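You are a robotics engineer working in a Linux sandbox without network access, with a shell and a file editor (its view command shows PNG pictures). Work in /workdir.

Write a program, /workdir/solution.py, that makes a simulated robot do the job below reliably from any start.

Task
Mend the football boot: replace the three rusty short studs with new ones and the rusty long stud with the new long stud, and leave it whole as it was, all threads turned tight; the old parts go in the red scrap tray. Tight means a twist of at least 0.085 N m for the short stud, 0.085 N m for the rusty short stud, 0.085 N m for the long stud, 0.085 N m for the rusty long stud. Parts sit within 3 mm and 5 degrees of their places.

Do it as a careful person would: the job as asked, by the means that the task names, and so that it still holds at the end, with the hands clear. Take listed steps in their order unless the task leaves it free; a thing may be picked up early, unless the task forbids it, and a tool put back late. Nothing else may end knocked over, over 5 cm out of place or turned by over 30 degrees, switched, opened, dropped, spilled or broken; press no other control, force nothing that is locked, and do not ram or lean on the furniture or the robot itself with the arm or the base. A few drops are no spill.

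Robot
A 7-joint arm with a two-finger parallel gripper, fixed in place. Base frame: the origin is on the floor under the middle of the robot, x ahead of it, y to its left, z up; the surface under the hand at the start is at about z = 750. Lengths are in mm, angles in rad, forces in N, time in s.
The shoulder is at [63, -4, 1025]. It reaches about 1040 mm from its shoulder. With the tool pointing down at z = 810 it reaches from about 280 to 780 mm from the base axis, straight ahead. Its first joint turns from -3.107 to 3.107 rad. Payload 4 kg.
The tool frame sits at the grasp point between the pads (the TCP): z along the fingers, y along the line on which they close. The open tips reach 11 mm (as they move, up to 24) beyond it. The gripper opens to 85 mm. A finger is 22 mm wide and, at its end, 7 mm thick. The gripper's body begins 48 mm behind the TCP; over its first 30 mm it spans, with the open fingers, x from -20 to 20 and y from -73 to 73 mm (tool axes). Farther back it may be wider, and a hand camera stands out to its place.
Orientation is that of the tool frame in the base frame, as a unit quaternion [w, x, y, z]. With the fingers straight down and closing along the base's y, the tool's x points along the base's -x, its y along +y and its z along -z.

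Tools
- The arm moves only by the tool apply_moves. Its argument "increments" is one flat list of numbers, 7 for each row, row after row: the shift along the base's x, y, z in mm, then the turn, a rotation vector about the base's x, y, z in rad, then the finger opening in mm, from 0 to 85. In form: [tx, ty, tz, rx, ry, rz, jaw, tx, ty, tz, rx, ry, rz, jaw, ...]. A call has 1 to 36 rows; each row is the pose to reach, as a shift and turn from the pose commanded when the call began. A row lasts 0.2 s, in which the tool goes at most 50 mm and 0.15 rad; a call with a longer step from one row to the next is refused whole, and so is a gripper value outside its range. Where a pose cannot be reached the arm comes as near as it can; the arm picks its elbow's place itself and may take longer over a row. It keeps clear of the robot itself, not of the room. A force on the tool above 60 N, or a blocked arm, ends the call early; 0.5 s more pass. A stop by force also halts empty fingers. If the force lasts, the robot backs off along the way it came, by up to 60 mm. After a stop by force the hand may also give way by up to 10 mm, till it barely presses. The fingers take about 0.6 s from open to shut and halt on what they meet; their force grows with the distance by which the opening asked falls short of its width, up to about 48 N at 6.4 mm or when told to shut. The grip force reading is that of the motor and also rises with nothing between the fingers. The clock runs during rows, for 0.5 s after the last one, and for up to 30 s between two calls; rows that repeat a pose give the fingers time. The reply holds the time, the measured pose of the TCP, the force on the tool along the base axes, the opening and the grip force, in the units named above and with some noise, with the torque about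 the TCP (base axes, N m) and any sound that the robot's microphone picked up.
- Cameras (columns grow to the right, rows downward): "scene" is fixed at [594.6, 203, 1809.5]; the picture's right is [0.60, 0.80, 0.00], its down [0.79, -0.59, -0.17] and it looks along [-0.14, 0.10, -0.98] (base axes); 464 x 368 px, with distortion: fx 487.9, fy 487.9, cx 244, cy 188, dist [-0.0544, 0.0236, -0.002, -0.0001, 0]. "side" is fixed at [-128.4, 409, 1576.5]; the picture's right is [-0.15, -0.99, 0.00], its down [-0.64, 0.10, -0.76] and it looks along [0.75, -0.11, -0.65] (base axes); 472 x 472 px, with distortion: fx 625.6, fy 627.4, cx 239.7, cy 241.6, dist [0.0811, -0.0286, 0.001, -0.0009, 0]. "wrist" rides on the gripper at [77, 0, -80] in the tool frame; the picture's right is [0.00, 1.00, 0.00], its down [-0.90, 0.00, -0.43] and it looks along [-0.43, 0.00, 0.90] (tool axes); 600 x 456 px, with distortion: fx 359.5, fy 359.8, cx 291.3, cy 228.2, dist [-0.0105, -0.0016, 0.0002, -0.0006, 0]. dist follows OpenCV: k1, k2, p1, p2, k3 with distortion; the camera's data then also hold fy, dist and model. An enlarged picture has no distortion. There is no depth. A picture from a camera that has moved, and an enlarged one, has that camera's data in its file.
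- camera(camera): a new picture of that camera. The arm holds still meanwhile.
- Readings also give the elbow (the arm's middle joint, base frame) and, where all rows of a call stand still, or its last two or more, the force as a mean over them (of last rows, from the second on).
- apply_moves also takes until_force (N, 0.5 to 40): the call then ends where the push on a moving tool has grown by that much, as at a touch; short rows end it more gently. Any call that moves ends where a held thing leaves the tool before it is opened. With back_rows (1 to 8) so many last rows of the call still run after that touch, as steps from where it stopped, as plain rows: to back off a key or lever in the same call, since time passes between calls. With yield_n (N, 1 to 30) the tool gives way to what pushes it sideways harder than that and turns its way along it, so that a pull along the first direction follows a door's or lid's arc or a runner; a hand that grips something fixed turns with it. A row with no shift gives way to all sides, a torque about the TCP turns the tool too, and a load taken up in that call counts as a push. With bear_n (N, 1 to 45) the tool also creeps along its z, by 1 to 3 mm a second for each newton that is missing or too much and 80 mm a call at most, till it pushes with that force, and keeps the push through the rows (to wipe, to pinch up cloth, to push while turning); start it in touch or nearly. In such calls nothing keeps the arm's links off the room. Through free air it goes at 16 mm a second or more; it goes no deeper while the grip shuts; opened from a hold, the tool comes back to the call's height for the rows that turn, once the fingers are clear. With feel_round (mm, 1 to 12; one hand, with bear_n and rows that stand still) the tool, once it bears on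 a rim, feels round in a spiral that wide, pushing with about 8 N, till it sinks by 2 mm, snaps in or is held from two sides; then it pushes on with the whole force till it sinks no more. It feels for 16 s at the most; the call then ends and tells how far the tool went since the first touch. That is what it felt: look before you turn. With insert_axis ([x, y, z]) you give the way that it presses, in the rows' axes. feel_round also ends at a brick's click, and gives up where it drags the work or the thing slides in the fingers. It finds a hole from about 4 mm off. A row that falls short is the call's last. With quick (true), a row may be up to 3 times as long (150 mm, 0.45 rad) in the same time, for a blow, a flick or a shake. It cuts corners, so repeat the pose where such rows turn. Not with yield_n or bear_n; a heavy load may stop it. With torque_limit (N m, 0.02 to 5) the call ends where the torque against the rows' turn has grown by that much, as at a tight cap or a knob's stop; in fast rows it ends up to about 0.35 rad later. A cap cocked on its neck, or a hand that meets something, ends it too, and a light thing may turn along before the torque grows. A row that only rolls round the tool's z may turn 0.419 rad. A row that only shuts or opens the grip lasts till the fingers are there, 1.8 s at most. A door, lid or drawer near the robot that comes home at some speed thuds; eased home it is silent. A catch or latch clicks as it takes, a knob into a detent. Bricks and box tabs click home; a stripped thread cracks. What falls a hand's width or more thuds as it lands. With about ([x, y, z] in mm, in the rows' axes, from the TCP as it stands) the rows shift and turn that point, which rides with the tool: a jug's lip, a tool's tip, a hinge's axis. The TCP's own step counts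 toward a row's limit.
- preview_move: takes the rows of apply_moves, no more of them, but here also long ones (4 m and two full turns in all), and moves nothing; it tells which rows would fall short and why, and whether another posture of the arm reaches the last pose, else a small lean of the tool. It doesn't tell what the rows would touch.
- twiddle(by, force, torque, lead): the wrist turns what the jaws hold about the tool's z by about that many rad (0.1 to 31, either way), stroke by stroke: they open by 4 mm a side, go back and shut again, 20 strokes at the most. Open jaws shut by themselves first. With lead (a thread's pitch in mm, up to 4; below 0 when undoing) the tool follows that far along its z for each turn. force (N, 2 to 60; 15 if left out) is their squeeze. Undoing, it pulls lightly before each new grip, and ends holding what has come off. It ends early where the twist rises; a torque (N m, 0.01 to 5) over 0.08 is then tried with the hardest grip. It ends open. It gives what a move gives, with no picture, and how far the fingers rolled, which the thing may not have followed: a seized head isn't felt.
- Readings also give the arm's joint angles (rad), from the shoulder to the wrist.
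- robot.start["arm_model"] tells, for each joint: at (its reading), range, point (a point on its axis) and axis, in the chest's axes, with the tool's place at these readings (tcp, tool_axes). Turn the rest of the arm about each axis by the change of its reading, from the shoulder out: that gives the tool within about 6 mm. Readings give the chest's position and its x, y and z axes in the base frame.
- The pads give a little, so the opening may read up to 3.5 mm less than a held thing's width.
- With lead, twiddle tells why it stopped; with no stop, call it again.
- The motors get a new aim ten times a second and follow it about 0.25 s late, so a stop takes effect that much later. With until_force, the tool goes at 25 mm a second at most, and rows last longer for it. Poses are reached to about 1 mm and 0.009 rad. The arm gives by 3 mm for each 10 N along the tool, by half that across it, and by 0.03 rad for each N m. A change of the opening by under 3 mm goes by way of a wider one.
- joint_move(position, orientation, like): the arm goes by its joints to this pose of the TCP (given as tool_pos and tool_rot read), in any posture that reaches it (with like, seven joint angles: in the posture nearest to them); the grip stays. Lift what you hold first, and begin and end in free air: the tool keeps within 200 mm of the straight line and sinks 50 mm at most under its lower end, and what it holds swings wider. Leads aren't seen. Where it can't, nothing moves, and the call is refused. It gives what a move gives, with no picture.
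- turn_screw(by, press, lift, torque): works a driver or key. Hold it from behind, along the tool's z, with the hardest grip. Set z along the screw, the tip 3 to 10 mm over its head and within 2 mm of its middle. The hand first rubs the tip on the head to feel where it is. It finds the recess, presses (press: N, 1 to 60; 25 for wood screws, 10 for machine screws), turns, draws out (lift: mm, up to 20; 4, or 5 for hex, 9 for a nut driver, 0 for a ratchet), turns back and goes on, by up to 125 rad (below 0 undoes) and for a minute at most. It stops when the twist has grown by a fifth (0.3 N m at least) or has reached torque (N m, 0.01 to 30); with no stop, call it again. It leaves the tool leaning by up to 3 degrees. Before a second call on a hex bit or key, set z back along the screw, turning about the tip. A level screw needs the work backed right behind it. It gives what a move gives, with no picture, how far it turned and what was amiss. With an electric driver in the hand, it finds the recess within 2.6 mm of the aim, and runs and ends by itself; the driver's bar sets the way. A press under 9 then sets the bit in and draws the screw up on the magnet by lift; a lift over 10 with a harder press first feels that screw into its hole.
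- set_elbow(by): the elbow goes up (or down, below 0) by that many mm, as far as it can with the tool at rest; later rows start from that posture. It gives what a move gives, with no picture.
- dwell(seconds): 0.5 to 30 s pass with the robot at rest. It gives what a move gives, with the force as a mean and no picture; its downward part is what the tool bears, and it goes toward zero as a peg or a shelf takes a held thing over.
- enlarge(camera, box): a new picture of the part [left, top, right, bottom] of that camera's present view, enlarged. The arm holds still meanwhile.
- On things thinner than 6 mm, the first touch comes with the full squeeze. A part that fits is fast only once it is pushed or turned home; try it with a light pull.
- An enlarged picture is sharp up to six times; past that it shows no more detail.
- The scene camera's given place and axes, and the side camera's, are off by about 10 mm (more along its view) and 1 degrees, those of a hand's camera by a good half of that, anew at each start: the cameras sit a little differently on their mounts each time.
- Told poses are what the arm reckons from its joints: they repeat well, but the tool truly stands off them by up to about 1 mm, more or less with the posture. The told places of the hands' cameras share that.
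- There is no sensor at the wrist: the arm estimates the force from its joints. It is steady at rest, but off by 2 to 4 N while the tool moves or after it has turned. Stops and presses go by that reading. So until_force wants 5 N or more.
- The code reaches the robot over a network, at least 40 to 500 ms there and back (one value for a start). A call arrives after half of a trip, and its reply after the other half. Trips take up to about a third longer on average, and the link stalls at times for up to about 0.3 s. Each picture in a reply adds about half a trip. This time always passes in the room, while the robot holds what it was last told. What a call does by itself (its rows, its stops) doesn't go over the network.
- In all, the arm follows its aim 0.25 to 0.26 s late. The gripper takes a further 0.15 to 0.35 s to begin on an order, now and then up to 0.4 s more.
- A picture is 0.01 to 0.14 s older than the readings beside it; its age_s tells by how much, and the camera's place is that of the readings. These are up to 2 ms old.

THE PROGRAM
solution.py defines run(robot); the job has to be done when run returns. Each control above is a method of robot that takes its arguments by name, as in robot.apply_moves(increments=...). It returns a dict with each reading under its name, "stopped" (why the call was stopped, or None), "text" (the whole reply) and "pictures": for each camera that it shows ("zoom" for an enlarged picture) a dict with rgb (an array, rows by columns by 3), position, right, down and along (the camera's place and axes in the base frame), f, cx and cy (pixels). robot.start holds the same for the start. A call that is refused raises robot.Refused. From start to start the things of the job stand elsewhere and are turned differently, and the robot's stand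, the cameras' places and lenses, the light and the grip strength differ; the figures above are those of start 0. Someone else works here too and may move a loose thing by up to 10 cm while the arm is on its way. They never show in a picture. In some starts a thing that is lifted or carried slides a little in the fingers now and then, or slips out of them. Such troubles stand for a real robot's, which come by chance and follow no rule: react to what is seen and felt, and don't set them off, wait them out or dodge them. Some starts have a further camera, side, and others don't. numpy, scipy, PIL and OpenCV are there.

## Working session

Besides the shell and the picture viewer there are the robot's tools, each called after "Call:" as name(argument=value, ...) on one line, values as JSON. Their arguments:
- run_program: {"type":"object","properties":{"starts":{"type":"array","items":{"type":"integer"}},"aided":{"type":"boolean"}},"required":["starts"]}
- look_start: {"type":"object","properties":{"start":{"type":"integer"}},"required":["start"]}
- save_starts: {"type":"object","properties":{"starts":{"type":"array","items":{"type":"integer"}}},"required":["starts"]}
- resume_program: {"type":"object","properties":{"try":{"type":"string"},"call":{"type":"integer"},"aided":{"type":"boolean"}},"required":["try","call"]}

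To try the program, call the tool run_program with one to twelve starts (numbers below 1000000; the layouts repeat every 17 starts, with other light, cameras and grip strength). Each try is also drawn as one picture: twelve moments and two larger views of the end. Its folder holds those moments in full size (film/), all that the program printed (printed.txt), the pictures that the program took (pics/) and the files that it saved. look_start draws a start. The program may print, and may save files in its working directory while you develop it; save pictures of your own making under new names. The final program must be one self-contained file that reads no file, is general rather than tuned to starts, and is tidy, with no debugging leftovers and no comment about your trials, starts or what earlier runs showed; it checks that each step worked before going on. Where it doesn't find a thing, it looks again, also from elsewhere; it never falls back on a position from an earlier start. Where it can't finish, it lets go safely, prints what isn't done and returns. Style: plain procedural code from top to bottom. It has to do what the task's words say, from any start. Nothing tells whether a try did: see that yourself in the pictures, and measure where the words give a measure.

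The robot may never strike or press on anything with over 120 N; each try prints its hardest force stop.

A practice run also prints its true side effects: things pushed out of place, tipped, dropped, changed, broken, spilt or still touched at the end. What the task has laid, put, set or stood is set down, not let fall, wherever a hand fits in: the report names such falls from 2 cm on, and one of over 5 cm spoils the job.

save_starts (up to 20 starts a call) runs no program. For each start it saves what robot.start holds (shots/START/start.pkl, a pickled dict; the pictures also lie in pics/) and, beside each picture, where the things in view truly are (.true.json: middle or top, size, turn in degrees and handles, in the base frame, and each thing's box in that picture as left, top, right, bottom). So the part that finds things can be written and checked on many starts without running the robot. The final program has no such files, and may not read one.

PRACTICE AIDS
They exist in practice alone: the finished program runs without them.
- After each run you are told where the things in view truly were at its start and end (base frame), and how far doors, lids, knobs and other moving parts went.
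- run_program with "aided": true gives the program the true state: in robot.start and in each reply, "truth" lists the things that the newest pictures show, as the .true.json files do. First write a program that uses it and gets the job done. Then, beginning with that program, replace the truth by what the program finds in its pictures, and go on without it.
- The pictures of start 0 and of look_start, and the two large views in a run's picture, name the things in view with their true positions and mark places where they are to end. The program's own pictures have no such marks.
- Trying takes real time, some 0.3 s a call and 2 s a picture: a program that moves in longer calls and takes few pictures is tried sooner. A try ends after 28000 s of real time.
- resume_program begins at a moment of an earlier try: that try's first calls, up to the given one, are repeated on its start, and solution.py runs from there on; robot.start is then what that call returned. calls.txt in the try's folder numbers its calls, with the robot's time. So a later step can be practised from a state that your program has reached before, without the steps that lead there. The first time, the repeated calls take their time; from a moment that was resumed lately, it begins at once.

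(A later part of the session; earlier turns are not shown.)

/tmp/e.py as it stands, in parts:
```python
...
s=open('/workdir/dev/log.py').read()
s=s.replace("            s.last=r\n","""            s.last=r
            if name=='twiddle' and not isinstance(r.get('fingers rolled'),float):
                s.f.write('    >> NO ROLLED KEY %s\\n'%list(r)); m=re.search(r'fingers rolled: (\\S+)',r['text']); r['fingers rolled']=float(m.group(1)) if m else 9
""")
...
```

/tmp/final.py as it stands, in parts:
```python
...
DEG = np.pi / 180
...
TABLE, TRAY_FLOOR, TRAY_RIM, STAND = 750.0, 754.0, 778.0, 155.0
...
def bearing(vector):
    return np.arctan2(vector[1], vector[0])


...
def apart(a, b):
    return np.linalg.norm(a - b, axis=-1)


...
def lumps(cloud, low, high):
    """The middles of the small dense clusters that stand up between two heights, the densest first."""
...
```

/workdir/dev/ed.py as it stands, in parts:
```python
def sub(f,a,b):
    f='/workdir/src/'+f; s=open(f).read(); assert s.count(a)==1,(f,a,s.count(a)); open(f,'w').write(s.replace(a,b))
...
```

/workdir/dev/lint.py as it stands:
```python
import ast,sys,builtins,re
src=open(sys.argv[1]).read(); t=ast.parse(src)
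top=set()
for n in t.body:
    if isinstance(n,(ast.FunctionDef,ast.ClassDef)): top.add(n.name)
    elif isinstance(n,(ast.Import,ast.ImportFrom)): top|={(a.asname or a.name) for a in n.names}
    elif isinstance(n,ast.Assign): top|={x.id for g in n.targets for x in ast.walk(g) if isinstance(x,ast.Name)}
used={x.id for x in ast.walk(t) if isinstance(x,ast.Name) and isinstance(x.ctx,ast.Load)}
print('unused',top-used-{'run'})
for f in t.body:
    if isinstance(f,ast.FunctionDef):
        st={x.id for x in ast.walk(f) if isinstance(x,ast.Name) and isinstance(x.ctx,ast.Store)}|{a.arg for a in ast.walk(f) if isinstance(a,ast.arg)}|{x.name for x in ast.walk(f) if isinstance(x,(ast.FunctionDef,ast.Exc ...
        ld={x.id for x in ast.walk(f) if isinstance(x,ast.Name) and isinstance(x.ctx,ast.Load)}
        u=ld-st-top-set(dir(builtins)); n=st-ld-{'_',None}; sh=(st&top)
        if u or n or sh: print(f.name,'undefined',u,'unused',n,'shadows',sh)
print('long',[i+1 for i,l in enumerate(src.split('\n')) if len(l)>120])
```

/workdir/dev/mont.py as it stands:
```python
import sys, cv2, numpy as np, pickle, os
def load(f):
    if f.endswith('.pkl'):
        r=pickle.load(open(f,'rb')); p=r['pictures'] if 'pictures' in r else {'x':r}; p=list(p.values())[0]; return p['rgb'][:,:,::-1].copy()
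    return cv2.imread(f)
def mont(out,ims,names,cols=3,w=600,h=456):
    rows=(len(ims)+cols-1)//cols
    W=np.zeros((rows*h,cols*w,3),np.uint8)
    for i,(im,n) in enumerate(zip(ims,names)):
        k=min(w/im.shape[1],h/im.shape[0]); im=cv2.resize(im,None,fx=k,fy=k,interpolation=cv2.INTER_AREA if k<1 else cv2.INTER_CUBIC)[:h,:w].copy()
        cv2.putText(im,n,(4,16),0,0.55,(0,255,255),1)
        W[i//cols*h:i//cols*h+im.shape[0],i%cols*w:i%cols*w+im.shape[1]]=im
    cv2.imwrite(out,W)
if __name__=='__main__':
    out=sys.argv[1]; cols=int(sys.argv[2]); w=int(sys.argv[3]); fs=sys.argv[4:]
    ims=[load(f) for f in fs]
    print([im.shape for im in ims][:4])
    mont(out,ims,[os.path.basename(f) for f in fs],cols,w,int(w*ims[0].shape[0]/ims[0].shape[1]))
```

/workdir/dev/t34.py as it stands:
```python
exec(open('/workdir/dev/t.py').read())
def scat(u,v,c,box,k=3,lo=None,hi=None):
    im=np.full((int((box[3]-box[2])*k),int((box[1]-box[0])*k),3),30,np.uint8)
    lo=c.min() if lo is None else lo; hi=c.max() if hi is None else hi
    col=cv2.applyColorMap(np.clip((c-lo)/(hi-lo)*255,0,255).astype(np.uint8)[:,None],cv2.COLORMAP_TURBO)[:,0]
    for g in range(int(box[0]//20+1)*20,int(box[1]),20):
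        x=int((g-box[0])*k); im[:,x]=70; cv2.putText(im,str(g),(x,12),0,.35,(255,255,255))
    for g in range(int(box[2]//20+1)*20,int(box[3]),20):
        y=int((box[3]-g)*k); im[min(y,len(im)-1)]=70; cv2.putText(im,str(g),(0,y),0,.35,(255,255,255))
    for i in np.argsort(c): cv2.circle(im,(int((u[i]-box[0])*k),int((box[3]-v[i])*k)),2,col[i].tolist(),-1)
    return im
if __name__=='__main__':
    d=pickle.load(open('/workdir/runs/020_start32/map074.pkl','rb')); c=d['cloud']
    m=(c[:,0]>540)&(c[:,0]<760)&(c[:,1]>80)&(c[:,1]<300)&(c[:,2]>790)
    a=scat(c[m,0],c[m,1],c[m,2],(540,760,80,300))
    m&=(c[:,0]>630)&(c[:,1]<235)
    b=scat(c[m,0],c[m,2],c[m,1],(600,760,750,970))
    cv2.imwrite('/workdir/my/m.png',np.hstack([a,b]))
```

```bash
cd /workdir && ls runs | tail -5; ls runs/021_start49 | head -50; cat dev/short.sh; nproc; free -g
```

```text
021_start45
021_start46
021_start47
021_start48
021_start49
calls.txt
close009.pkl
film
film.png
hold010.pkl
id002.pkl
id003.pkl
id004.pkl
id005.pkl
id006.pkl
id007.pkl
id008.pkl
id012.pkl
id013.pkl
id014.pkl
id015.pkl
id016.pkl
id017.pkl
id018.pkl
id019.pkl
id020.pkl
id021.pkl
id022.pkl
id024.pkl
id025.pkl
id026.pkl
id027.pkl
id028.pkl
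id029.pkl
id030.pkl
id031.pkl
id032.pkl
id033.pkl
id034.pkl
id035.pkl
id036.pkl
id037.pkl
id038.pkl
id039.pkl
id040.pkl
id041.pkl
id042.pkl
id044.pkl
id045.pkl
id046.pkl
id047.pkl
id048.pkl
id049.pkl
id050.pkl
id051.pkl
#!/bin/bash
sed -e 's/; tool_rot[^;]*//' -e 's/tool_pos: //' -e 's/wrist_force/F/' -e 's/grasp_force/G/' -e 's/joint angles/q/' -e 's/torque:/T/' -e 's/mean force/mF/' -e 's/width:/w/' "$@"
2
               total        used        free      shared  buff/cache   available
Mem:               3           0           3           0           0           3
Swap:              0           0           0
```

```bash
cd /workdir && ls runs/021_start49 | grep -v '^id' | tr '\n' ' '; echo; grep '>>' runs/021_start49/log.txt | cut -c1-220 | head -60; cat runs/021_start49/printed.txt | head -30; cat dev/t35.py | head -40
```

```text
calls.txt close009.pkl film film.png hold010.pkl log.txt map001.pkl map011.pkl map023.pkl map043.pkl map088.pkl map099.pkl map120.pkl pics printed.txt solution.py 
    >> cwd /workdir/runs/021_start49 49
    >> survey sole 906.0 tray [577.51, -262.93, 778.0] on sole 6 spots [[448.0, -28.0, 764.0], [626.0, 171.0, 781.0], [567.0, 171.0, 778.0], [591.0, 137.0, 777.0], [628.0, -294.0, 767.0], [531.0, 127.0, 766.0], [534.0, -
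    >> identify id002 [598.69, 43.32, 924.38] long False 0.62 -0.0 [599.51, 43.93, 912.74] tilt 0.0 TRUTH long stud err [0.5, -0.1, -0.8] yaw 0.0(29) tilt 0(0) cpu 0.59
    >> identify id003 [549.7, -86.73, 921.51] short False 0.65 -0.01 [548.86, -86.42, 913.32] tilt 0.0 TRUTH short stud err [-0.1, -0.4, 0.3] yaw 0.0(30) tilt 0(0) cpu 0.75
    >> identify id004 [555.36, -138.8, 920.87] short True 0.64 0.28 [554.81, -138.39, 912.96] tilt 0.0 TRUTH rusty short stud err [-0.2, -0.4, -0.0] yaw 0.0(30) tilt 0(0) cpu 0.68
    >> identify id005 [607.16, -86.53, 921.01] short True 0.62 0.28 [606.92, -86.43, 913.53] tilt 0.0 TRUTH rusty short stud err [-0.1, -0.4, 0.5] yaw 0.0(30) tilt 0(0) cpu 0.59
    >> identify id006 [601.07, -138.59, 921.74] short True 0.62 0.28 [600.84, -138.25, 912.8] tilt 0.0 TRUTH rusty short stud err [-0.2, -0.2, -0.2] yaw 0.0(30) tilt 0(0) cpu 0.61
    >> identify id007 [556.67, 43.05, 923.92] long True 0.62 0.27 [556.19, 43.61, 912.69] tilt 0.0 TRUTH rusty long stud err [0.2, -0.4, -0.8] yaw 0.0(30) tilt 0(0) cpu 0.61
    >> identify id008 [554.81, -138.39, 919.96] short True 0.63 0.27 [554.83, -138.34, 912.67] tilt 0.0 TRUTH rusty short stud err [-0.2, -0.3, -0.3] yaw 0.0(30) tilt 0(0) cpu 0.66
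    >> plan [554.83, -138.34, 939.83] roll -74.12 pitch 0.0 far [554.83, -138.34, 976.0] gap 12.0 cpu 0.02
    >> close009 moved [-0.25, 0.12, 0.0] score 0.68 width 16.0 TRUTH rusty short stud err [-0.4, -0.2, -0.3] yaw 0.0(30) tilt 0(0)
    >> hold010 [-0.25, 0.0, 27.03] -> [-0.25, 0.0, 27.03] pitch 0.16 -> 0.16 best 0.46 TRUTH rusty short stud err [-0.3, -0.2, 0.1] yaw -90.0(-61) tilt 0(0)
    >> INJECT drop at [549.4, -154.9, 981.8]
    >> TROUBLE ('the fingers do not hold the stud',)
    >> survey sole 906.0 tray [579.51, -262.93, 778.0] on sole 5 spots [[568.0, -141.0, 909.0], [552.0, -151.0, 911.0], [696.0, -310.0, 819.0], [448.0, -28.0, 764.0], [626.0, 171.0, 781.0], [567.0, 171.0, 778.0], [597.0,
    >> identify id012 [554.81, -138.39, 919.96] None [] cpu 3.31
    >> identify id013 [554.81, -138.39, 919.96] None [] cpu 3.13
    >> identify id014 [448.4, -27.63, 764.19] short False 0.55 -0.01 [446.49, -27.12, 755.04] tilt 0.0 TRUTH short stud err [0.5, -0.1, -1.0] yaw -17.0(73) tilt 0(0) cpu 2.92
    >> identify id015 [551.64, -150.84, 910.88] None [] cpu 3.67
    >> identify id016 [551.64, -150.84, 910.88] None [] cpu 3.3
    >> identify id017 [567.48, 170.8, 778.05] short False 0.61 -0.01 [567.05, 173.79, 770.07] tilt 0.0 TRUTH short stud err [0.1, -0.2, 0.1] yaw -90.0(60) tilt 0(0) cpu 0.54
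    >> identify id018 [567.71, -141.03, 908.73] None [] cpu 3.5
    >> identify id019 [567.71, -141.03, 908.73] None [] cpu 3.34
    >> identify id020 [625.93, 170.87, 781.46] long False 0.58 0.13 [627.43, 173.48, 769.48] tilt 0.0 TRUTH long stud err [0.4, -0.5, -0.0] yaw -90.0(61) tilt 0(0) cpu 0.62
    >> identify id021 [696.35, -310.24, 819.31] None [] cpu 3.56
    >> identify id022 [696.35, -310.24, 819.31] None [] cpu 3.26
    >> survey sole 906.0 tray [579.51, -262.93, 778.0] on sole 5 spots [[707.0, -409.0, 832.0], [448.0, -28.0, 764.0], [626.0, 170.0, 781.0], [568.0, 170.0, 779.0], [591.0, 137.0, 778.0], [534.0, 178.0, 769.0], [551.0, 1
    >> identify id024 [447.77, -27.71, 764.01] short False 0.59 -0.01 [446.35, -26.99, 754.08] tilt 0.0 TRUTH short stud err [0.4, 0.0, -1.9] yaw -17.0(73) tilt 0(0) cpu 0.57
    >> identify id025 [525.33, 153.68, 767.86] None [] cpu 4.46
    >> identify id026 [525.33, 153.68, 767.86] None [] cpu 4.92
    >> identify id027 [530.0, 122.71, 764.27] None [] cpu 4.46
    >> identify id028 [530.0, 122.71, 764.27] None [] cpu 3.87
    >> identify id029 [533.67, 178.06, 769.11] None [] cpu 3.63
    >> identify id030 [533.67, 178.06, 769.11] None [] cpu 3.71
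    >> identify id031 [534.9, -291.31, 769.27] None [] cpu 3.46
    >> identify id032 [534.9, -291.31, 769.27] None [] cpu 3.62
    >> identify id033 [535.4, -250.57, 766.42] None [] cpu 3.37
    >> identify id034 [535.4, -250.57, 766.42] None [] cpu 3.38
    >> identify id035 [550.89, 167.52, 771.81] short False 0.62 -0.01 [566.89, 173.71, 769.63] tilt 0.0 TRUTH short stud err [-0.1, -0.3, -0.4] yaw -90.0(59) tilt 0(0) cpu 0.59
    >> identify id036 [567.64, 170.11, 778.65] short False 0.6 -0.01 [567.08, 173.72, 769.78] tilt 0.0 TRUTH short stud err [0.1, -0.3, -0.2] yaw -90.0(61) tilt 0(0) cpu 0.63
    >> identify id037 [591.45, 137.27, 777.83] short False 0.6 -0.01 [597.14, 135.52, 769.42] tilt 0.0 TRUTH short stud err [0.1, -0.5, -0.6] yaw -90.0(60) tilt 0(0) cpu 0.72
    >> identify id038 [626.03, 170.16, 781.0] long False 0.51 0.13 [627.65, 173.74, 768.99] tilt 0.0 TRUTH long stud err [0.6, -0.3, -0.5] yaw -90.0(60) tilt 0(0) cpu 3.46
    >> identify id039 [631.22, -291.87, 766.48] None [] cpu 4.52
    >> identify id040 [631.22, -291.87, 766.48] None [] cpu 4.14
    >> identify id041 [706.66, -409.17, 831.62] None [] cpu 4.44
    >> identify id042 [706.66, -409.17, 831.62] None [] cpu 3.89
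    >> survey sole 906.0 tray [573.51, -254.93, 778.0] on sole 4 spots [[547.0, -19.0, 781.0], [577.0, 266.0, 874.0], [544.0, 54.0, 858.0], [550.0, 33.0, 840.0], [596.0, 388.0, 780.0], [447.0, -27.0, 765.0], [566.0, 172.
    >> identify id044 [446.63, -26.9, 764.57] short False 0.64 -0.01 [446.34, -27.63, 756.0] tilt 0.0 TRUTH short stud err [0.3, -0.6, -0.0] yaw -17.0(73) tilt 0(0) cpu 0.6
    >> identify id045 [531.24, 184.23, 765.94] None [] cpu 3.46
    >> identify id046 [531.24, 184.23, 765.94] None [] cpu 3.74
    >> identify id047 [531.73, 127.46, 766.02] None [] cpu 3.25
    >> identify id048 [531.73, 127.46, 766.02] None [] cpu 3.35
    >> identify id049 [528.34, -245.89, 770.01] None [] cpu 3.33
    >> identify id050 [528.34, -245.89, 770.01] None [] cpu 3.39
    >> identify id051 [529.21, -270.96, 768.14] None [] cpu 3.76
    >> identify id052 [529.21, -270.96, 768.14] None [] cpu 3.76
    >> identify id053 [530.91, -287.34, 768.36] None [] cpu 3.61
    >> identify id054 [530.91, -287.34, 768.36] None [] cpu 3.4
    >> identify id055 [533.84, -218.34, 771.57] None [] cpu 3.56
    >> identify id056 [533.84, -218.34, 771.57] None [] cpu 3.61
short [ 555. -138.  920.] {'rusty': 1, 'new': 1}
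take out: the fingers do not hold the stud
take out: the stud that is wanted is nowhere in sight
end 2106
exec(open('/workdir/dev/t34.py').read().split("if __name__")[0])
ims=[]
for f in sys.argv[1:]:
    d=pickle.load(open('/workdir/runs/'+f+'.pkl','rb')); c=d['cloud']; q=carry(np.linalg.inv(frame(d['boot'][:3,3]*[1,1,0],d['boot'][:3,:3])),c)
    m=(q[:,2]>790)
    ims.append(scat(q[m,0],q[m,1],q[m,2],(-80,220,-320,400),1.1,790,970)); print(f,d['boot'][:3,3].round(),bearing(d['boot'][:3,0])/DEG)
cv2.imwrite('/workdir/my/m.png',np.hstack(ims))
```

```bash
cd /workdir && cat dev/build.sh; cat dev/t.py; ls dev; grep -n "map" dev/*.py | grep -i pkl | head
```

```text
#!/bin/bash
cd /workdir; cat src/[a-z]_*.py dev/log.py dev/trace.py "$@" > solution.py; python3 -m pyflakes solution.py 2>/dev/null | grep -v "redefinition\|imported but"; python3 -c "import ast;ast.parse(open('/workdir/solution.py').read())"
import sys, pickle, glob, numpy as np, cv2
sys.path.insert(0,'/workdir/dev')
exec(''.join(open(f).read() for f in sorted(glob.glob('/workdir/src/[a-y]_*.py'))))
from mont import mont
def raw(f):
    r=pickle.load(open(f,'rb')); p=list(r['pictures'].values())[0]
    A=np.array([p['right'],p['down'],p['along']]).T; A=Rotation.from_matrix(A).as_matrix()
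    return dict(rgb=p['rgb'],pose=frame(p['position'],A),f=p['f'],centre=np.array([p['cx'],p['cy']]),truth=r.get('truth'))
NOM=GIVEN_MOUNT
def overlay(shot,outline,pose,k=1):
    im=cv2.resize(shot['rgb'][:,:,::-1].copy(),None,fx=k,fy=k)
    for u in drawn(shot,outline,pose)[1]: cv2.circle(im,tuple(np.round(((u+.5)*k-.5)*8).astype(int)),5,(0,255,0),-1,cv2.LINE_AA,3)
    return im
def edgeim(shot):
    e=edges(shot); h=np.dstack([(np.arctan2(e[...,1],e[...,0])%(2*np.pi))*90/np.pi,np.full(e.shape[:2],150),255*np.linalg.norm(e,axis=2)]).astype(np.uint8)
    return cv2.cvtColor(h,cv2.COLOR_HSV2BGR)
def calib(st,names=(('fing50',50.),('fing20',20.))):
    shots=[]
    for n,w in names:
        s=raw('/workdir/runs/007_start%d/%s.pkl'%(st,n)); s['pose']=NOM.copy(); s['opening']=w; shots.append(s)
    best=max((( *slide(shots[-1],pad_outline,frame(LENS+UP*dz),35,4.),dz) for dz in range(-27,28,3)),key=lambda t:t[0])
    t=on_level(shots[-1],project(shots[-1],UP*best[2])+best[1],best[2])
    pose=frame(LENS+t)
    fr=np.diag([8,8,8,.012,.012,.012])
    pose,sc=snap(shots,pad_outline,pose,fr,(16,12,8,8,5,3,2,2,2))
    mount=np.linalg.inv(pose@frame(-LENS))@NOM
    return mount,sc,shots,pose,best
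def shot_of(f,mount):
    s=raw(f); s['tool']=s['pose']@np.linalg.inv(NOM); s['pose']=s['tool']@mount; return s
LEVEL=np.diag([3,3,0,0,0,.2])[[0,1,5]]
def find_up(s,kind,z,xy):
    o=stud_outline(kind)
    c=[(*slide(s,o,frame([*xy,z],spin(UP*a))),a) for a in np.arange(0,60,6)*DEG]
    sc,px,a=max(c,key=lambda t:t[0])
    p,q=snap([s],o,frame(on_level(s,px,z),spin(UP*a)),LEVEL)
    return p,sc,q
def surv(st,run='011'): return pickle.load(open('/workdir/runs/%s_start%d/survey.pkl'%(run,st),'rb'))
def topview(cloud,boot,k=1.1):
    im=np.zeros((int(480*k),int(800*k),3),np.uint8)
    q=carry(np.linalg.inv(boot),cloud); o=np.argsort(cloud[:,2]); q=q[o]; z=cloud[o,2]
    col=cv2.applyColorMap(np.clip((z-740)/240*255,0,255).astype(np.uint8)[:,None],cv2.COLORMAP_TURBO)[:,0]
    u=((400-q[:,1])*k).astype(int); v=((220-q[:,0])*k).astype(int); ok=(u>0)&(v>0)&(u<im.shape[1]-1)&(v<im.shape[0]-1)
    for du in (0,1):
        for dv in (0,1): im[v[ok]+dv,u[ok]+du]=col[ok]
    return im
base.py
base2.py
build.sh
e1.py
e2.py
e3.py
e4.py
e5.py
e6.py
e7.py
e8.py
ed.py
geo.py
lay.py
lint.py
log.py
mont.py
short.sh
t.py
t1.py
t10.py
t11.py
t12.py
t13.py
t14.py
t15.py
t16.py
t17.py
t18.py
t19.py
t2.py
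t20.py
t21.py
t22.py
t23.py
t24.py
t25.py
t26.py
t27.py
t28.py
t29.py
t3.py
t30.py
t31.py
t32.py
t33.py
t34.py
t35.py
t36.py
t37.py
t38.py
t39.py
t4.py
t40.py
t41.py
t42.py
t5.py
t6.py
t7.py
t8.py
t9.py
trace.py
vis.py
x1.py
x2.py
x3.py
x4.py
x5.py
x6.py
x7.py
dev/t25.py:8:    d=pickle.load(open('/workdir/runs/016_start11/map001.pkl','rb')); h=pickle.load(open('/workdir/runs/016_start11/hold016.pkl','rb'))
dev/t26.py:2:d=pickle.load(open('/workdir/runs/016_start11/map001.pkl','rb')); h=pickle.load(open('/workdir/runs/016_start11/hold016.pkl','rb'))
dev/t27.py:3:d=pickle.load(open('/workdir/runs/016_start11/map001.pkl','rb')); h=pickle.load(open('/workdir/runs/016_start11/hold016.pkl','rb'))
dev/t28.py:3:d=pickle.load(open('/workdir/runs/016_start14/map009.pkl','rb')); h=pickle.load(open('/workdir/runs/016_start14/hold050.pkl','rb'))
dev/t31.py:3:d=pickle.load(open('/workdir/runs/016_start12/map001.pkl','rb'))
dev/t34.py:13:    d=pickle.load(open('/workdir/runs/020_start32/map074.pkl','rb')); c=d['cloud']
dev/t40.py:6:for f in sorted(glob.glob('/workdir/runs/01[67]_*/map001.pkl')+glob.glob('/workdir/runs/020_*/map001.pkl')):
dev/t42.py:15:d=pickle.load(open('/workdir/runs/020_start17/map001.pkl','rb')); th=json.load(open('/workdir/shots/0/pics/000_scene.true.json'))['things']
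```

```bash
cd /workdir && cat > dev/t43.py <<'E'
exec(open('/workdir/dev/t.py').read())
for n in ('001','011','023','043'):
    d=pickle.load(open('/workdir/runs/021_start49/map%s.pkl'%n,'rb')); c=d['cloud']
    print(n,d.keys(),len(c),d['boot'][:3,3].round(), bearing(d['boot'][:3,0])/DEG)
    m=apart(c[:,:2],np.array([496,-319]))<18
    print(m.sum(), np.sort(c[m,2]).round())
E
python3 dev/t43.py; sed -n 1,200p dev/log.py | grep -n "survey" -A12 | head -50
```

```text
001 dict_keys(['cloud', 'boot', 'sole', 'tray', 'mount', 'white', 'spots']) 4944 [584. -21. 905.] -0.6327892522664362
0 []
011 dict_keys(['cloud', 'boot', 'sole', 'tray', 'mount', 'white', 'spots']) 5005 [584. -21. 905.] -0.6327892522664362
33 [749. 749. 749. 749. 749. 749. 753. 753. 753. 753. 753. 753. 753. 753.
 754. 754. 754. 754. 754. 756. 756. 756. 757. 757. 757. 757. 757. 757.
 758. 758. 758. 758. 760.]
023 dict_keys(['cloud', 'boot', 'sole', 'tray', 'mount', 'white', 'spots']) 4839 [584. -21. 905.] -0.6327892522664362
30 [749. 749. 749. 749. 749. 749. 753. 753. 753. 753. 753. 753. 753. 753.
 753. 753. 754. 757. 757. 757. 757. 758. 758. 758. 758. 758. 758. 758.
 759. 760.]
043 dict_keys(['cloud', 'boot', 'sole', 'tray', 'mount', 'white', 'spots']) 7170 [584. -21. 905.] -0.6327892522664362
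41 [749. 749. 749. 749. 749. 749. 753. 753. 753. 753. 753. 753. 753. 753.
 753. 753. 753. 754. 754. 754. 754. 757. 757. 757. 757. 758. 758. 758.
 758. 758. 758. 758. 758. 758. 759. 759. 761. 763. 764. 765. 765.]
```

View /workdir/runs/021_start49/film.png

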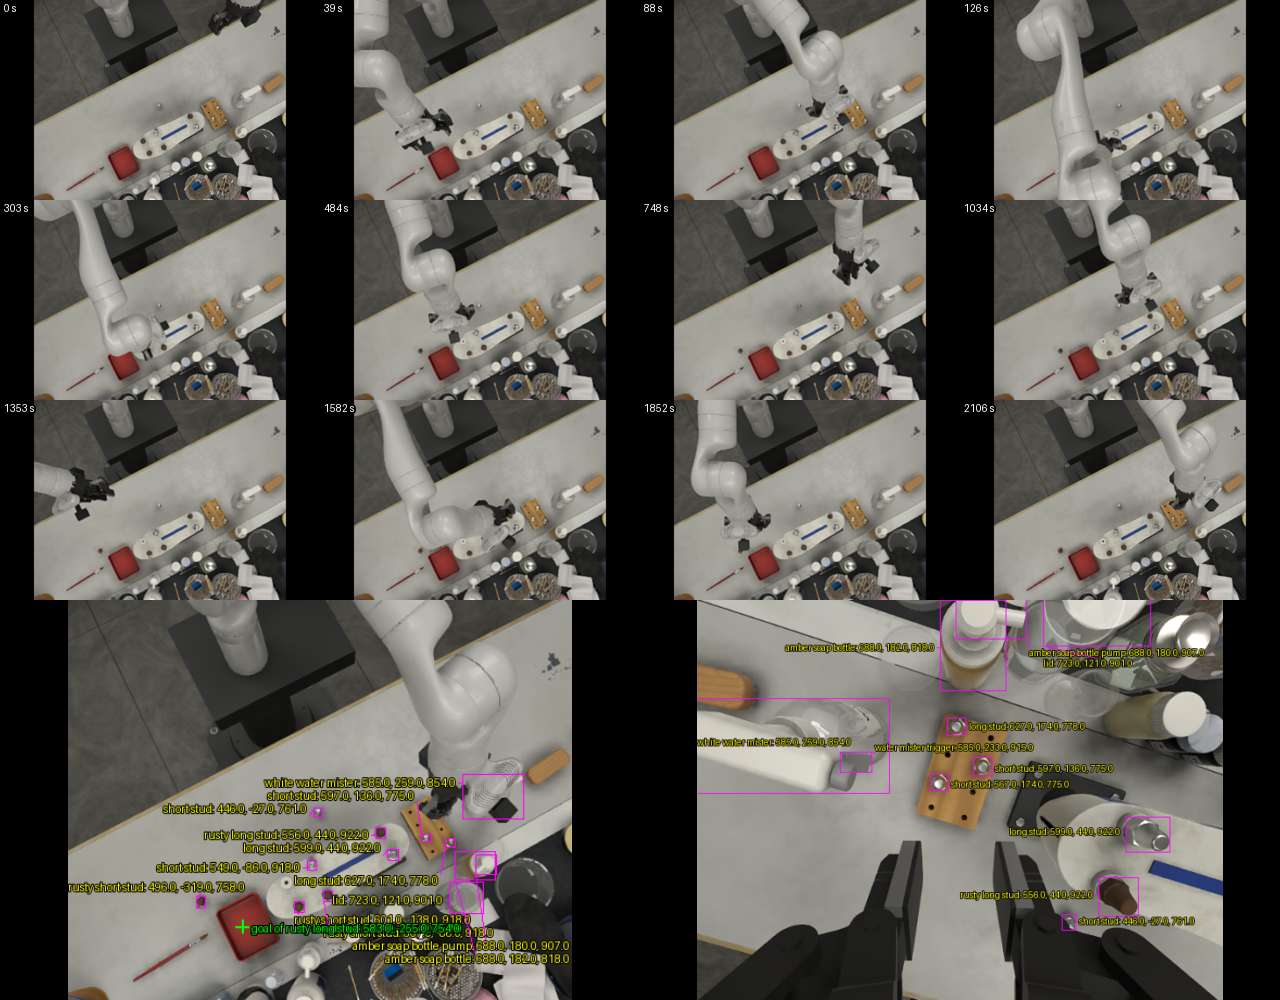

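```bash
cd /workdir && cp -r src my/bak/src_021 && cat > dev/e9.py <<'E'
import sys; sys.path.insert(0,'/workdir/dev')
from ed import sub
sub('g_look','''        places = lumps(fresh, TABLE + 4, job.sole + 35)[:5] + places
''','''        known = [spot.stud.place for spot in job.spots if spot.stud and apart(cloud, spot.stud.place).min() < 9]
        places = lumps(fresh, TABLE - 5, job.sole + 35)[:5] + known + places
''')
sub('g_look','''            if spot.stud is None:
''','''            if spot.stud is None or any(apart(spot.stud.place, socket.place) < 10 for socket in job.sockets):
''')
sub('a_head','LATE = 9000.0','LATE = 6000.0')
E
cat dev/ed.py
```

```text
def sub(f,a,b):
    f='/workdir/src/'+f; s=open(f).read(); assert s.count(a)==1,(f,a,s.count(a)); open(f,'w').write(s.replace(a,b))
def swap(f,start,end,new):
    f='/workdir/src/'+f; s=open(f).read(); i=s.index(start); j=s.index(end,i) if end else len(s); open(f,'w').write(s[:i]+new+s[j:])
```

```bash
cd /workdir && sed -i "s/sub('g_look'/sub('g_look.py'/; s/sub('a_head'/sub('a_head.py'/" dev/e9.py && python3 dev/e9.py && cat src/[a-z]_*.py > solution.py && python3 dev/lint.py solution.py; python3 -m pyflakes solution.py; wc solution.py; sed -n 1,80p dev/t42.py; cat src/b_edges.py src/c_stud.py
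```

```text
unused set()
pad_outline undefined set() unused {'pose'} shadows set()
tip_found undefined set() unused {'shot'} shadows set()
long []
 1180  7266 55522 solution.py
exec(open('/workdir/dev/t.py').read())
import json
class Mock:
    class Refused(Exception): pass
    def __init__(s,pose): s.p=pose; s.floor=0; s.t=0
    def rep(s,stop=None,w=16): return dict(tool_pos=s.p[:3,3],tool_rot=np.roll(Rotation.from_matrix(s.p[:3,:3]).as_quat(),1),stopped=stop,width=w,text='',t=s.t,**{'joint angles':[0]*7})
    def preview_move(s,increments): return dict(text='ok')
    def apply_moves(s,increments,until_force=None):
        rows=np.array(increments).reshape(-1,7); p0=s.p; assert len(rows)<=36; last=np.zeros(7); s.t+=1
        for r in rows:
            assert np.linalg.norm(r[:3]-last[:3])<50; last=r
            s.p=frame(p0[:3,3]+r[:3],spin(r[3:6])@p0[:3,:3])
            if until_force==8 and len(rows)>1 and s.p[2,3]<job.planned[2,3]+.5: return s.rep('force',max(r[6],16))
        return s.rep(None,max(r[6],16))
d=pickle.load(open('/workdir/runs/020_start17/map001.pkl','rb')); th=json.load(open('/workdir/shots/0/pics/000_scene.true.json'))['things']
tr=[t for t in th if 'tray' in t['name']][0]; put=[]
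r=Mock(overhead(d['boot'][:3,3],bearing(d['boot'][:3,0])))
job=SimpleNamespace(robot=r,boot=d['boot'],cloud=d['cloud'],sole=906.,jaw=0,spots=[],failed=[],planned=frame(),route=None,tray=d['tray'],sockets=[1],boss=913.); take_reply(job,r.rep())
see_hold=lambda job:None; photo=lambda job:None; survey=lambda job:print('survey')
def red_map(job,shots,middle,half):
    x,y=np.mgrid[-170:170:2,-170:170:2]; grid=np.dstack([middle[0]+x,middle[1]+y,np.full(x.shape,TRAY_RIM)])
    q=(grid-[*tr['top'][:2],0])@spin(tr['yaw']*DEG*UP); red=(abs(q[...,0])<45)&(abs(q[...,1])<55)
    for p in put: red&=apart(grid[...,:2],p[:2])>16
    return grid,red.astype(int)
for k in range(6):
    s=job.held=SimpleNamespace(kind='short',hold=frame([0,0,26.8],np.diag([-1.,1,-1])),tries=0)
    print(persist(job,scrap),job.planned[:3,3].round()); put.append((job.planned@s.hold)[:3,3])
job.held=s; print(persist(job,set_aside),job.planned[:3,3].round())
job.held=s; print(persist(job,lambda job:(fetch(job,'short'),start_thread(job,SimpleNamespace(place=carry(job.boot,[20,-60,15]))))),job.planned[:3,3].round()) if 0 else 0
job.held=s; s.tries=0
try: fetch(job,'short'); start_thread(job,SimpleNamespace(place=carry(job.boot,[-28,-63,15])))
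except Trouble as e: print(e)

# ---------------------------------------------------------------- pictures and edge models

def project(shot, points):
    local = (points - shot["pose"][:3, 3]) @ shot["pose"][:3, :3]
    return shot["centre"] + shot["f"] * local[..., :2] / local[..., 2:]


def on_level(shot, pixels, height):
    """Where the rays through these pixels meet a level plane."""
    flat = (np.asarray(pixels, float) - shot["centre"]) / shot["f"]
    rays = np.concatenate([flat, np.ones_like(flat[..., :1])], -1) @ shot["pose"][:3, :3].T
    eye = shot["pose"][:3, 3]
    return eye + rays * (height - eye[2]) / rays[..., 2:]


def sample(image, pixels):
    pixels = np.asarray(pixels, np.float32)
    return cv2.remap(image, pixels[..., 0], pixels[..., 1], cv2.INTER_LINEAR)


def edges(shot):
    """Thin edges as vectors of twice their normal's angle, of length near 1 where they are clear."""
    if "edges" not in shot:
        light = np.log(shot["rgb"].astype(np.float32) + 30)
        fine, coarse = (cv2.GaussianBlur(light, (0, 0), blur) for blur in (1.3, 4.0))
        gx, gy, bx, by = (cv2.Sobel(image, -1, *order, scale=1 / 8)
                          for image in (fine, fine - coarse) for order in ((1, 0), (0, 1)))
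        c, s = (gx * gx - gy * gy).mean(2), (2 * gx * gy).mean(2)
        size, angle = np.hypot(c, s), np.arctan2(s, c) / 2
        sharp = np.clip((gx * bx + gy * by).mean(2) - 0.2 * size, 0, size)
        floor = 4 * np.median(size) + 1e-6
        v, u = np.indices(size.shape, dtype=np.float32)
        for side in (-1, 1):
            sharp *= size >= cv2.remap(size, u + side * np.cos(angle), v + side * np.sin(angle), cv2.INTER_LINEAR)
        shot["edges"] = np.dstack([np.cos(2 * angle), np.sin(2 * angle)]) * (sharp / (sharp + floor))[..., None]
    return shot["edges"]


def strokes(lines, spacing=0.5):
    """Points along straight lines, each given by its two ends, and their directions."""
    points, tangents = [], []
    for a, b in np.asarray(lines, float):
        count = max(1, round(np.linalg.norm(b - a) / spacing))
        points.append(a + np.outer((np.arange(count) + 0.5) / count, b - a))
        tangents.append(np.tile(unit(b - a), (count, 1)))
    return np.concatenate(points), np.concatenate(tangents)


def ring(radius, height, sides=36):
    angles = np.linspace(0, 2 * np.pi, sides + 1)
    corners = np.c_[radius * np.cos(angles), radius * np.sin(angles), np.full(sides + 1, height)]
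    return list(zip(corners[:-1], corners[1:]))


def drawn(shot, outline, pose):
    """A model's edge points in view: their places in the model, their pixels and their normals."""
    points, tangents = outline(shot, pose)
    pixels = project(shot, carry(pose, points))
    along = unit(project(shot, carry(pose, points + 0.1 * tangents)) - pixels)
    return points, pixels, along[:, ::-1] * [-1, 1]


def doubled(normals):
    return np.c_[normals[:, 0] ** 2 - normals[:, 1] ** 2, 2 * normals[:, 0] * normals[:, 1]]


def profile(shot, pixels, normals, offsets):
    """How well the picture's edges agree with each model point, at offsets along its normal."""
    if "soft" not in shot:
        shot["soft"] = cv2.GaussianBlur(edges(shot), (0, 0), 1.0) * 2.5
    found = sample(shot["soft"], pixels[:, None] + offsets[:, None] * normals[:, None])
    return (found * doubled(normals)[:, None]).sum(2)


def share_found(shots, outline, pose, slack=1.5):
    """How much of a model's outline the pictures show, within slack pixels."""
    found = [profile(shot, *drawn(shot, outline, pose)[1:], np.linspace(-slack, slack, 7)) for shot in shots]
    return float(np.clip(np.concatenate(found).max(1), -1, 1).mean())


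def slide(shots, outline, pose, reach, rise=0.0, blur=3.0):
    """Try a model's outline on the pictures, shifted by up to reach mm on the level and rise mm up or down.
    Returns the best score and its pose for each height."""
    across, heights = np.arange(-reach, reach + 0.1, 0.6), np.arange(-rise, rise + 0.1, 1.5)
    shifts = np.stack(np.meshgrid(heights, across, across, indexing="ij")[::-1], -1).reshape(len(heights), -1, 3)
    scores = np.zeros(shifts.shape[:2])
    for shot in shots:
        if blur not in shot:
            small = cv2.GaussianBlur(edges(shot), (0, 0), blur)[::2, ::2] * 2.5 * blur
            shot[blur] = cv2.copyMakeBorder(small, *[BORDER] * 4, cv2.BORDER_CONSTANT)
        points, pixels, normals = drawn(shot, outline, pose)
        middle, cells = carry(pose, points.mean(0)), np.round(pixels / 2).astype(int) + BORDER
        low, high = cells.min(0), cells.max(0) + 1
        moves = (project(shot, middle + shifts) - project(shot, middle)) / 2
        margin = int(abs(moves).max()) + 1
        if min(low) >= margin and all(high + margin <= shot[blur].shape[1::-1]):
            stencil = np.zeros((*(high - low)[::-1], 2), np.float32)
            np.add.at(stencil, tuple((cells - low).T[::-1]), doubled(normals) / len(cells))
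            window = shot[blur][low[1] - margin:high[1] + margin, low[0] - margin:high[0] + margin]
            scores += sample(cv2.matchTemplate(window, stencil, cv2.TM_CCORR), moves + margin)
    return [(row.max(), shifted(pose, shift[row.argmax()])) for row, shift in zip(scores, shifts)]


def snap(shots, outline, pose, freedom, reaches=(8, 5, 3, 2, 2)):
    """Pull a model onto the edges of the pictures. Each row of freedom is a likely shift and turn
    about the model's origin, in base axes. Returns the pose and the share of the outline found."""
    freedom, start = np.asarray(freedom, float), pose

    def moved(amounts):
        step = amounts @ freedom
        return frame(start[:3, 3] + step[:3], spin(step[3:]) @ start[:3, :3])

    amounts = np.zeros(len(freedom))
    for reach in reaches:
        offsets = np.arange(-reach, reach + 0.1, 0.25)
        slopes, gaps, weights = [], [], []
        for shot in shots:
            points, pixels, normals = drawn(shot, outline, moved(amounts))
            fit = profile(shot, pixels, normals, offsets) * (1 - 0.3 * (offsets / reach) ** 2)
            gaps.append(offsets[fit.argmax(1)])
            weights.append(np.clip(fit.max(1), 0, 1) ** 2)
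            nudged = [project(shot, carry(moved(amounts + e), points)) for e in 0.01 * np.eye(len(freedom))]
            slopes.append(100 * ((np.array(nudged) - pixels) * normals).sum(2).T)
        slopes, gaps, weights = map(np.concatenate, (slopes, gaps, weights))
        step = np.zeros(len(freedom))
        for _ in range(6):
            weighted = slopes.T * 0.1 * weights / (1 + ((gaps - slopes @ step) / (0.35 * reach)) ** 2)
            step = np.linalg.solve(weighted @ slopes + np.eye(len(step)), weighted @ gaps - amounts)
        amounts = amounts + step
    return moved(amounts), share_found(shots, outline, moved(amounts))


def pad_outline(shot, pose):
    """The edges of the two finger pads that the hand camera sees, from the camera's given place."""
    end, bend = fingertip(shot["opening"]), PAD_CORNER
    top, lines = end - PAD_LONG, []
    brow = (PAD_HALF - 0.16 * bend, end - 0.46 * bend)
    for side in (-1, 1):
        face, skin, back = side * (shot["opening"] / 2 + PAD_GAP + np.array([0, PAD_SKIN, PAD_THICK]))
        lines += [((PAD_HALF, y, top), (PAD_HALF, y, end - bend)) for y in (face, skin, back)]
        lines += [((x, face, z), (x, back, z)) for x, z in ((PAD_HALF, top), brow, brow)]
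        lines += [((PAD_HALF - bend, face, end), (bend - PAD_HALF, face, end)),
                  ((-PAD_HALF, face, end - bend), (-PAD_HALF, face, top)),
                  ((-PAD_HALF, face, top), (PAD_HALF, face, top))]
    points, tangents = strokes(lines)
    return points - LENS, tangents


def stud_outline(kind):
    """The outline function of a short or a long stud."""
    length, corner, base = LENGTH[kind], FLAT / np.cos(30 * DEG), CONE_BASE
    slope = (base - TIP_RADIUS) / (length - TIP_DROP - HEX)
    upper, lower = ring(corner, HEX, 6), ring(corner, HEX_LOW, 6)
    lines = upper + lower + [(a[0], b[0]) for a, b in zip(upper, lower)]
    fixed = strokes(lines + ring(base, HEX) + ring(TIP_RADIUS, length - TIP_DROP) + ring(SHANK_RADIUS, -SHANK, 18))
    flats = np.array([[0, 1], [0.866, 0.5], [0.866, -0.5]]).T

    def outline(shot, pose):
        eye = carry(np.linalg.inv(pose), shot["pose"][:3, 3])
        flanks = []
        for radius, low, high, taper in ((base, HEX, length - TIP_DROP, slope), (SHANK_RADIUS, -SHANK, 0, 0)):
            graze = np.arccos(np.clip((radius - taper * (eye[2] - low)) / np.hypot(*eye[:2]), -1, 1))
            for angle in bearing(eye) + np.array([-graze, graze]):
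                out = np.array([np.cos(angle), np.sin(angle), 0])
                flanks.append((radius * out + low * UP, (radius - taper * (high - low)) * out + high * UP))
        points, tangents = map(np.concatenate, zip(fixed, strokes(flanks)))
        sight = points[:, None] + unit(eye - points)[:, None] * np.arange(1, 22, 1.2)[:, None]
        z, across = sight[..., 2], np.hypot(sight[..., 0], sight[..., 1])
        solid = (z > 0) & (z < HEX) & (abs(sight[..., :2] @ flats).max(-1) < FLAT - 0.1)
        solid |= (z >= HEX) & (z < length - TIP_DROP) & (across < base - slope * (z - HEX) - 0.1)
        solid |= (z > -SHANK) & (z <= 0) & (across < SHANK_RADIUS - 0.1)
        return points[~solid.any(1)], tangents[~solid.any(1)]

    return outline



def tip_found(shots, pose, kind):
    """How well a whole ring shows where the tip of such a stud would be."""
    return max(share_found(shots, lambda shot, pose: strokes(ring(radius, LENGTH[kind] - 0.5), 2), pose, 1.0)
               for radius in np.arange(3.0, 5.5, 0.2))
python3.13: No module named pyflakes
```

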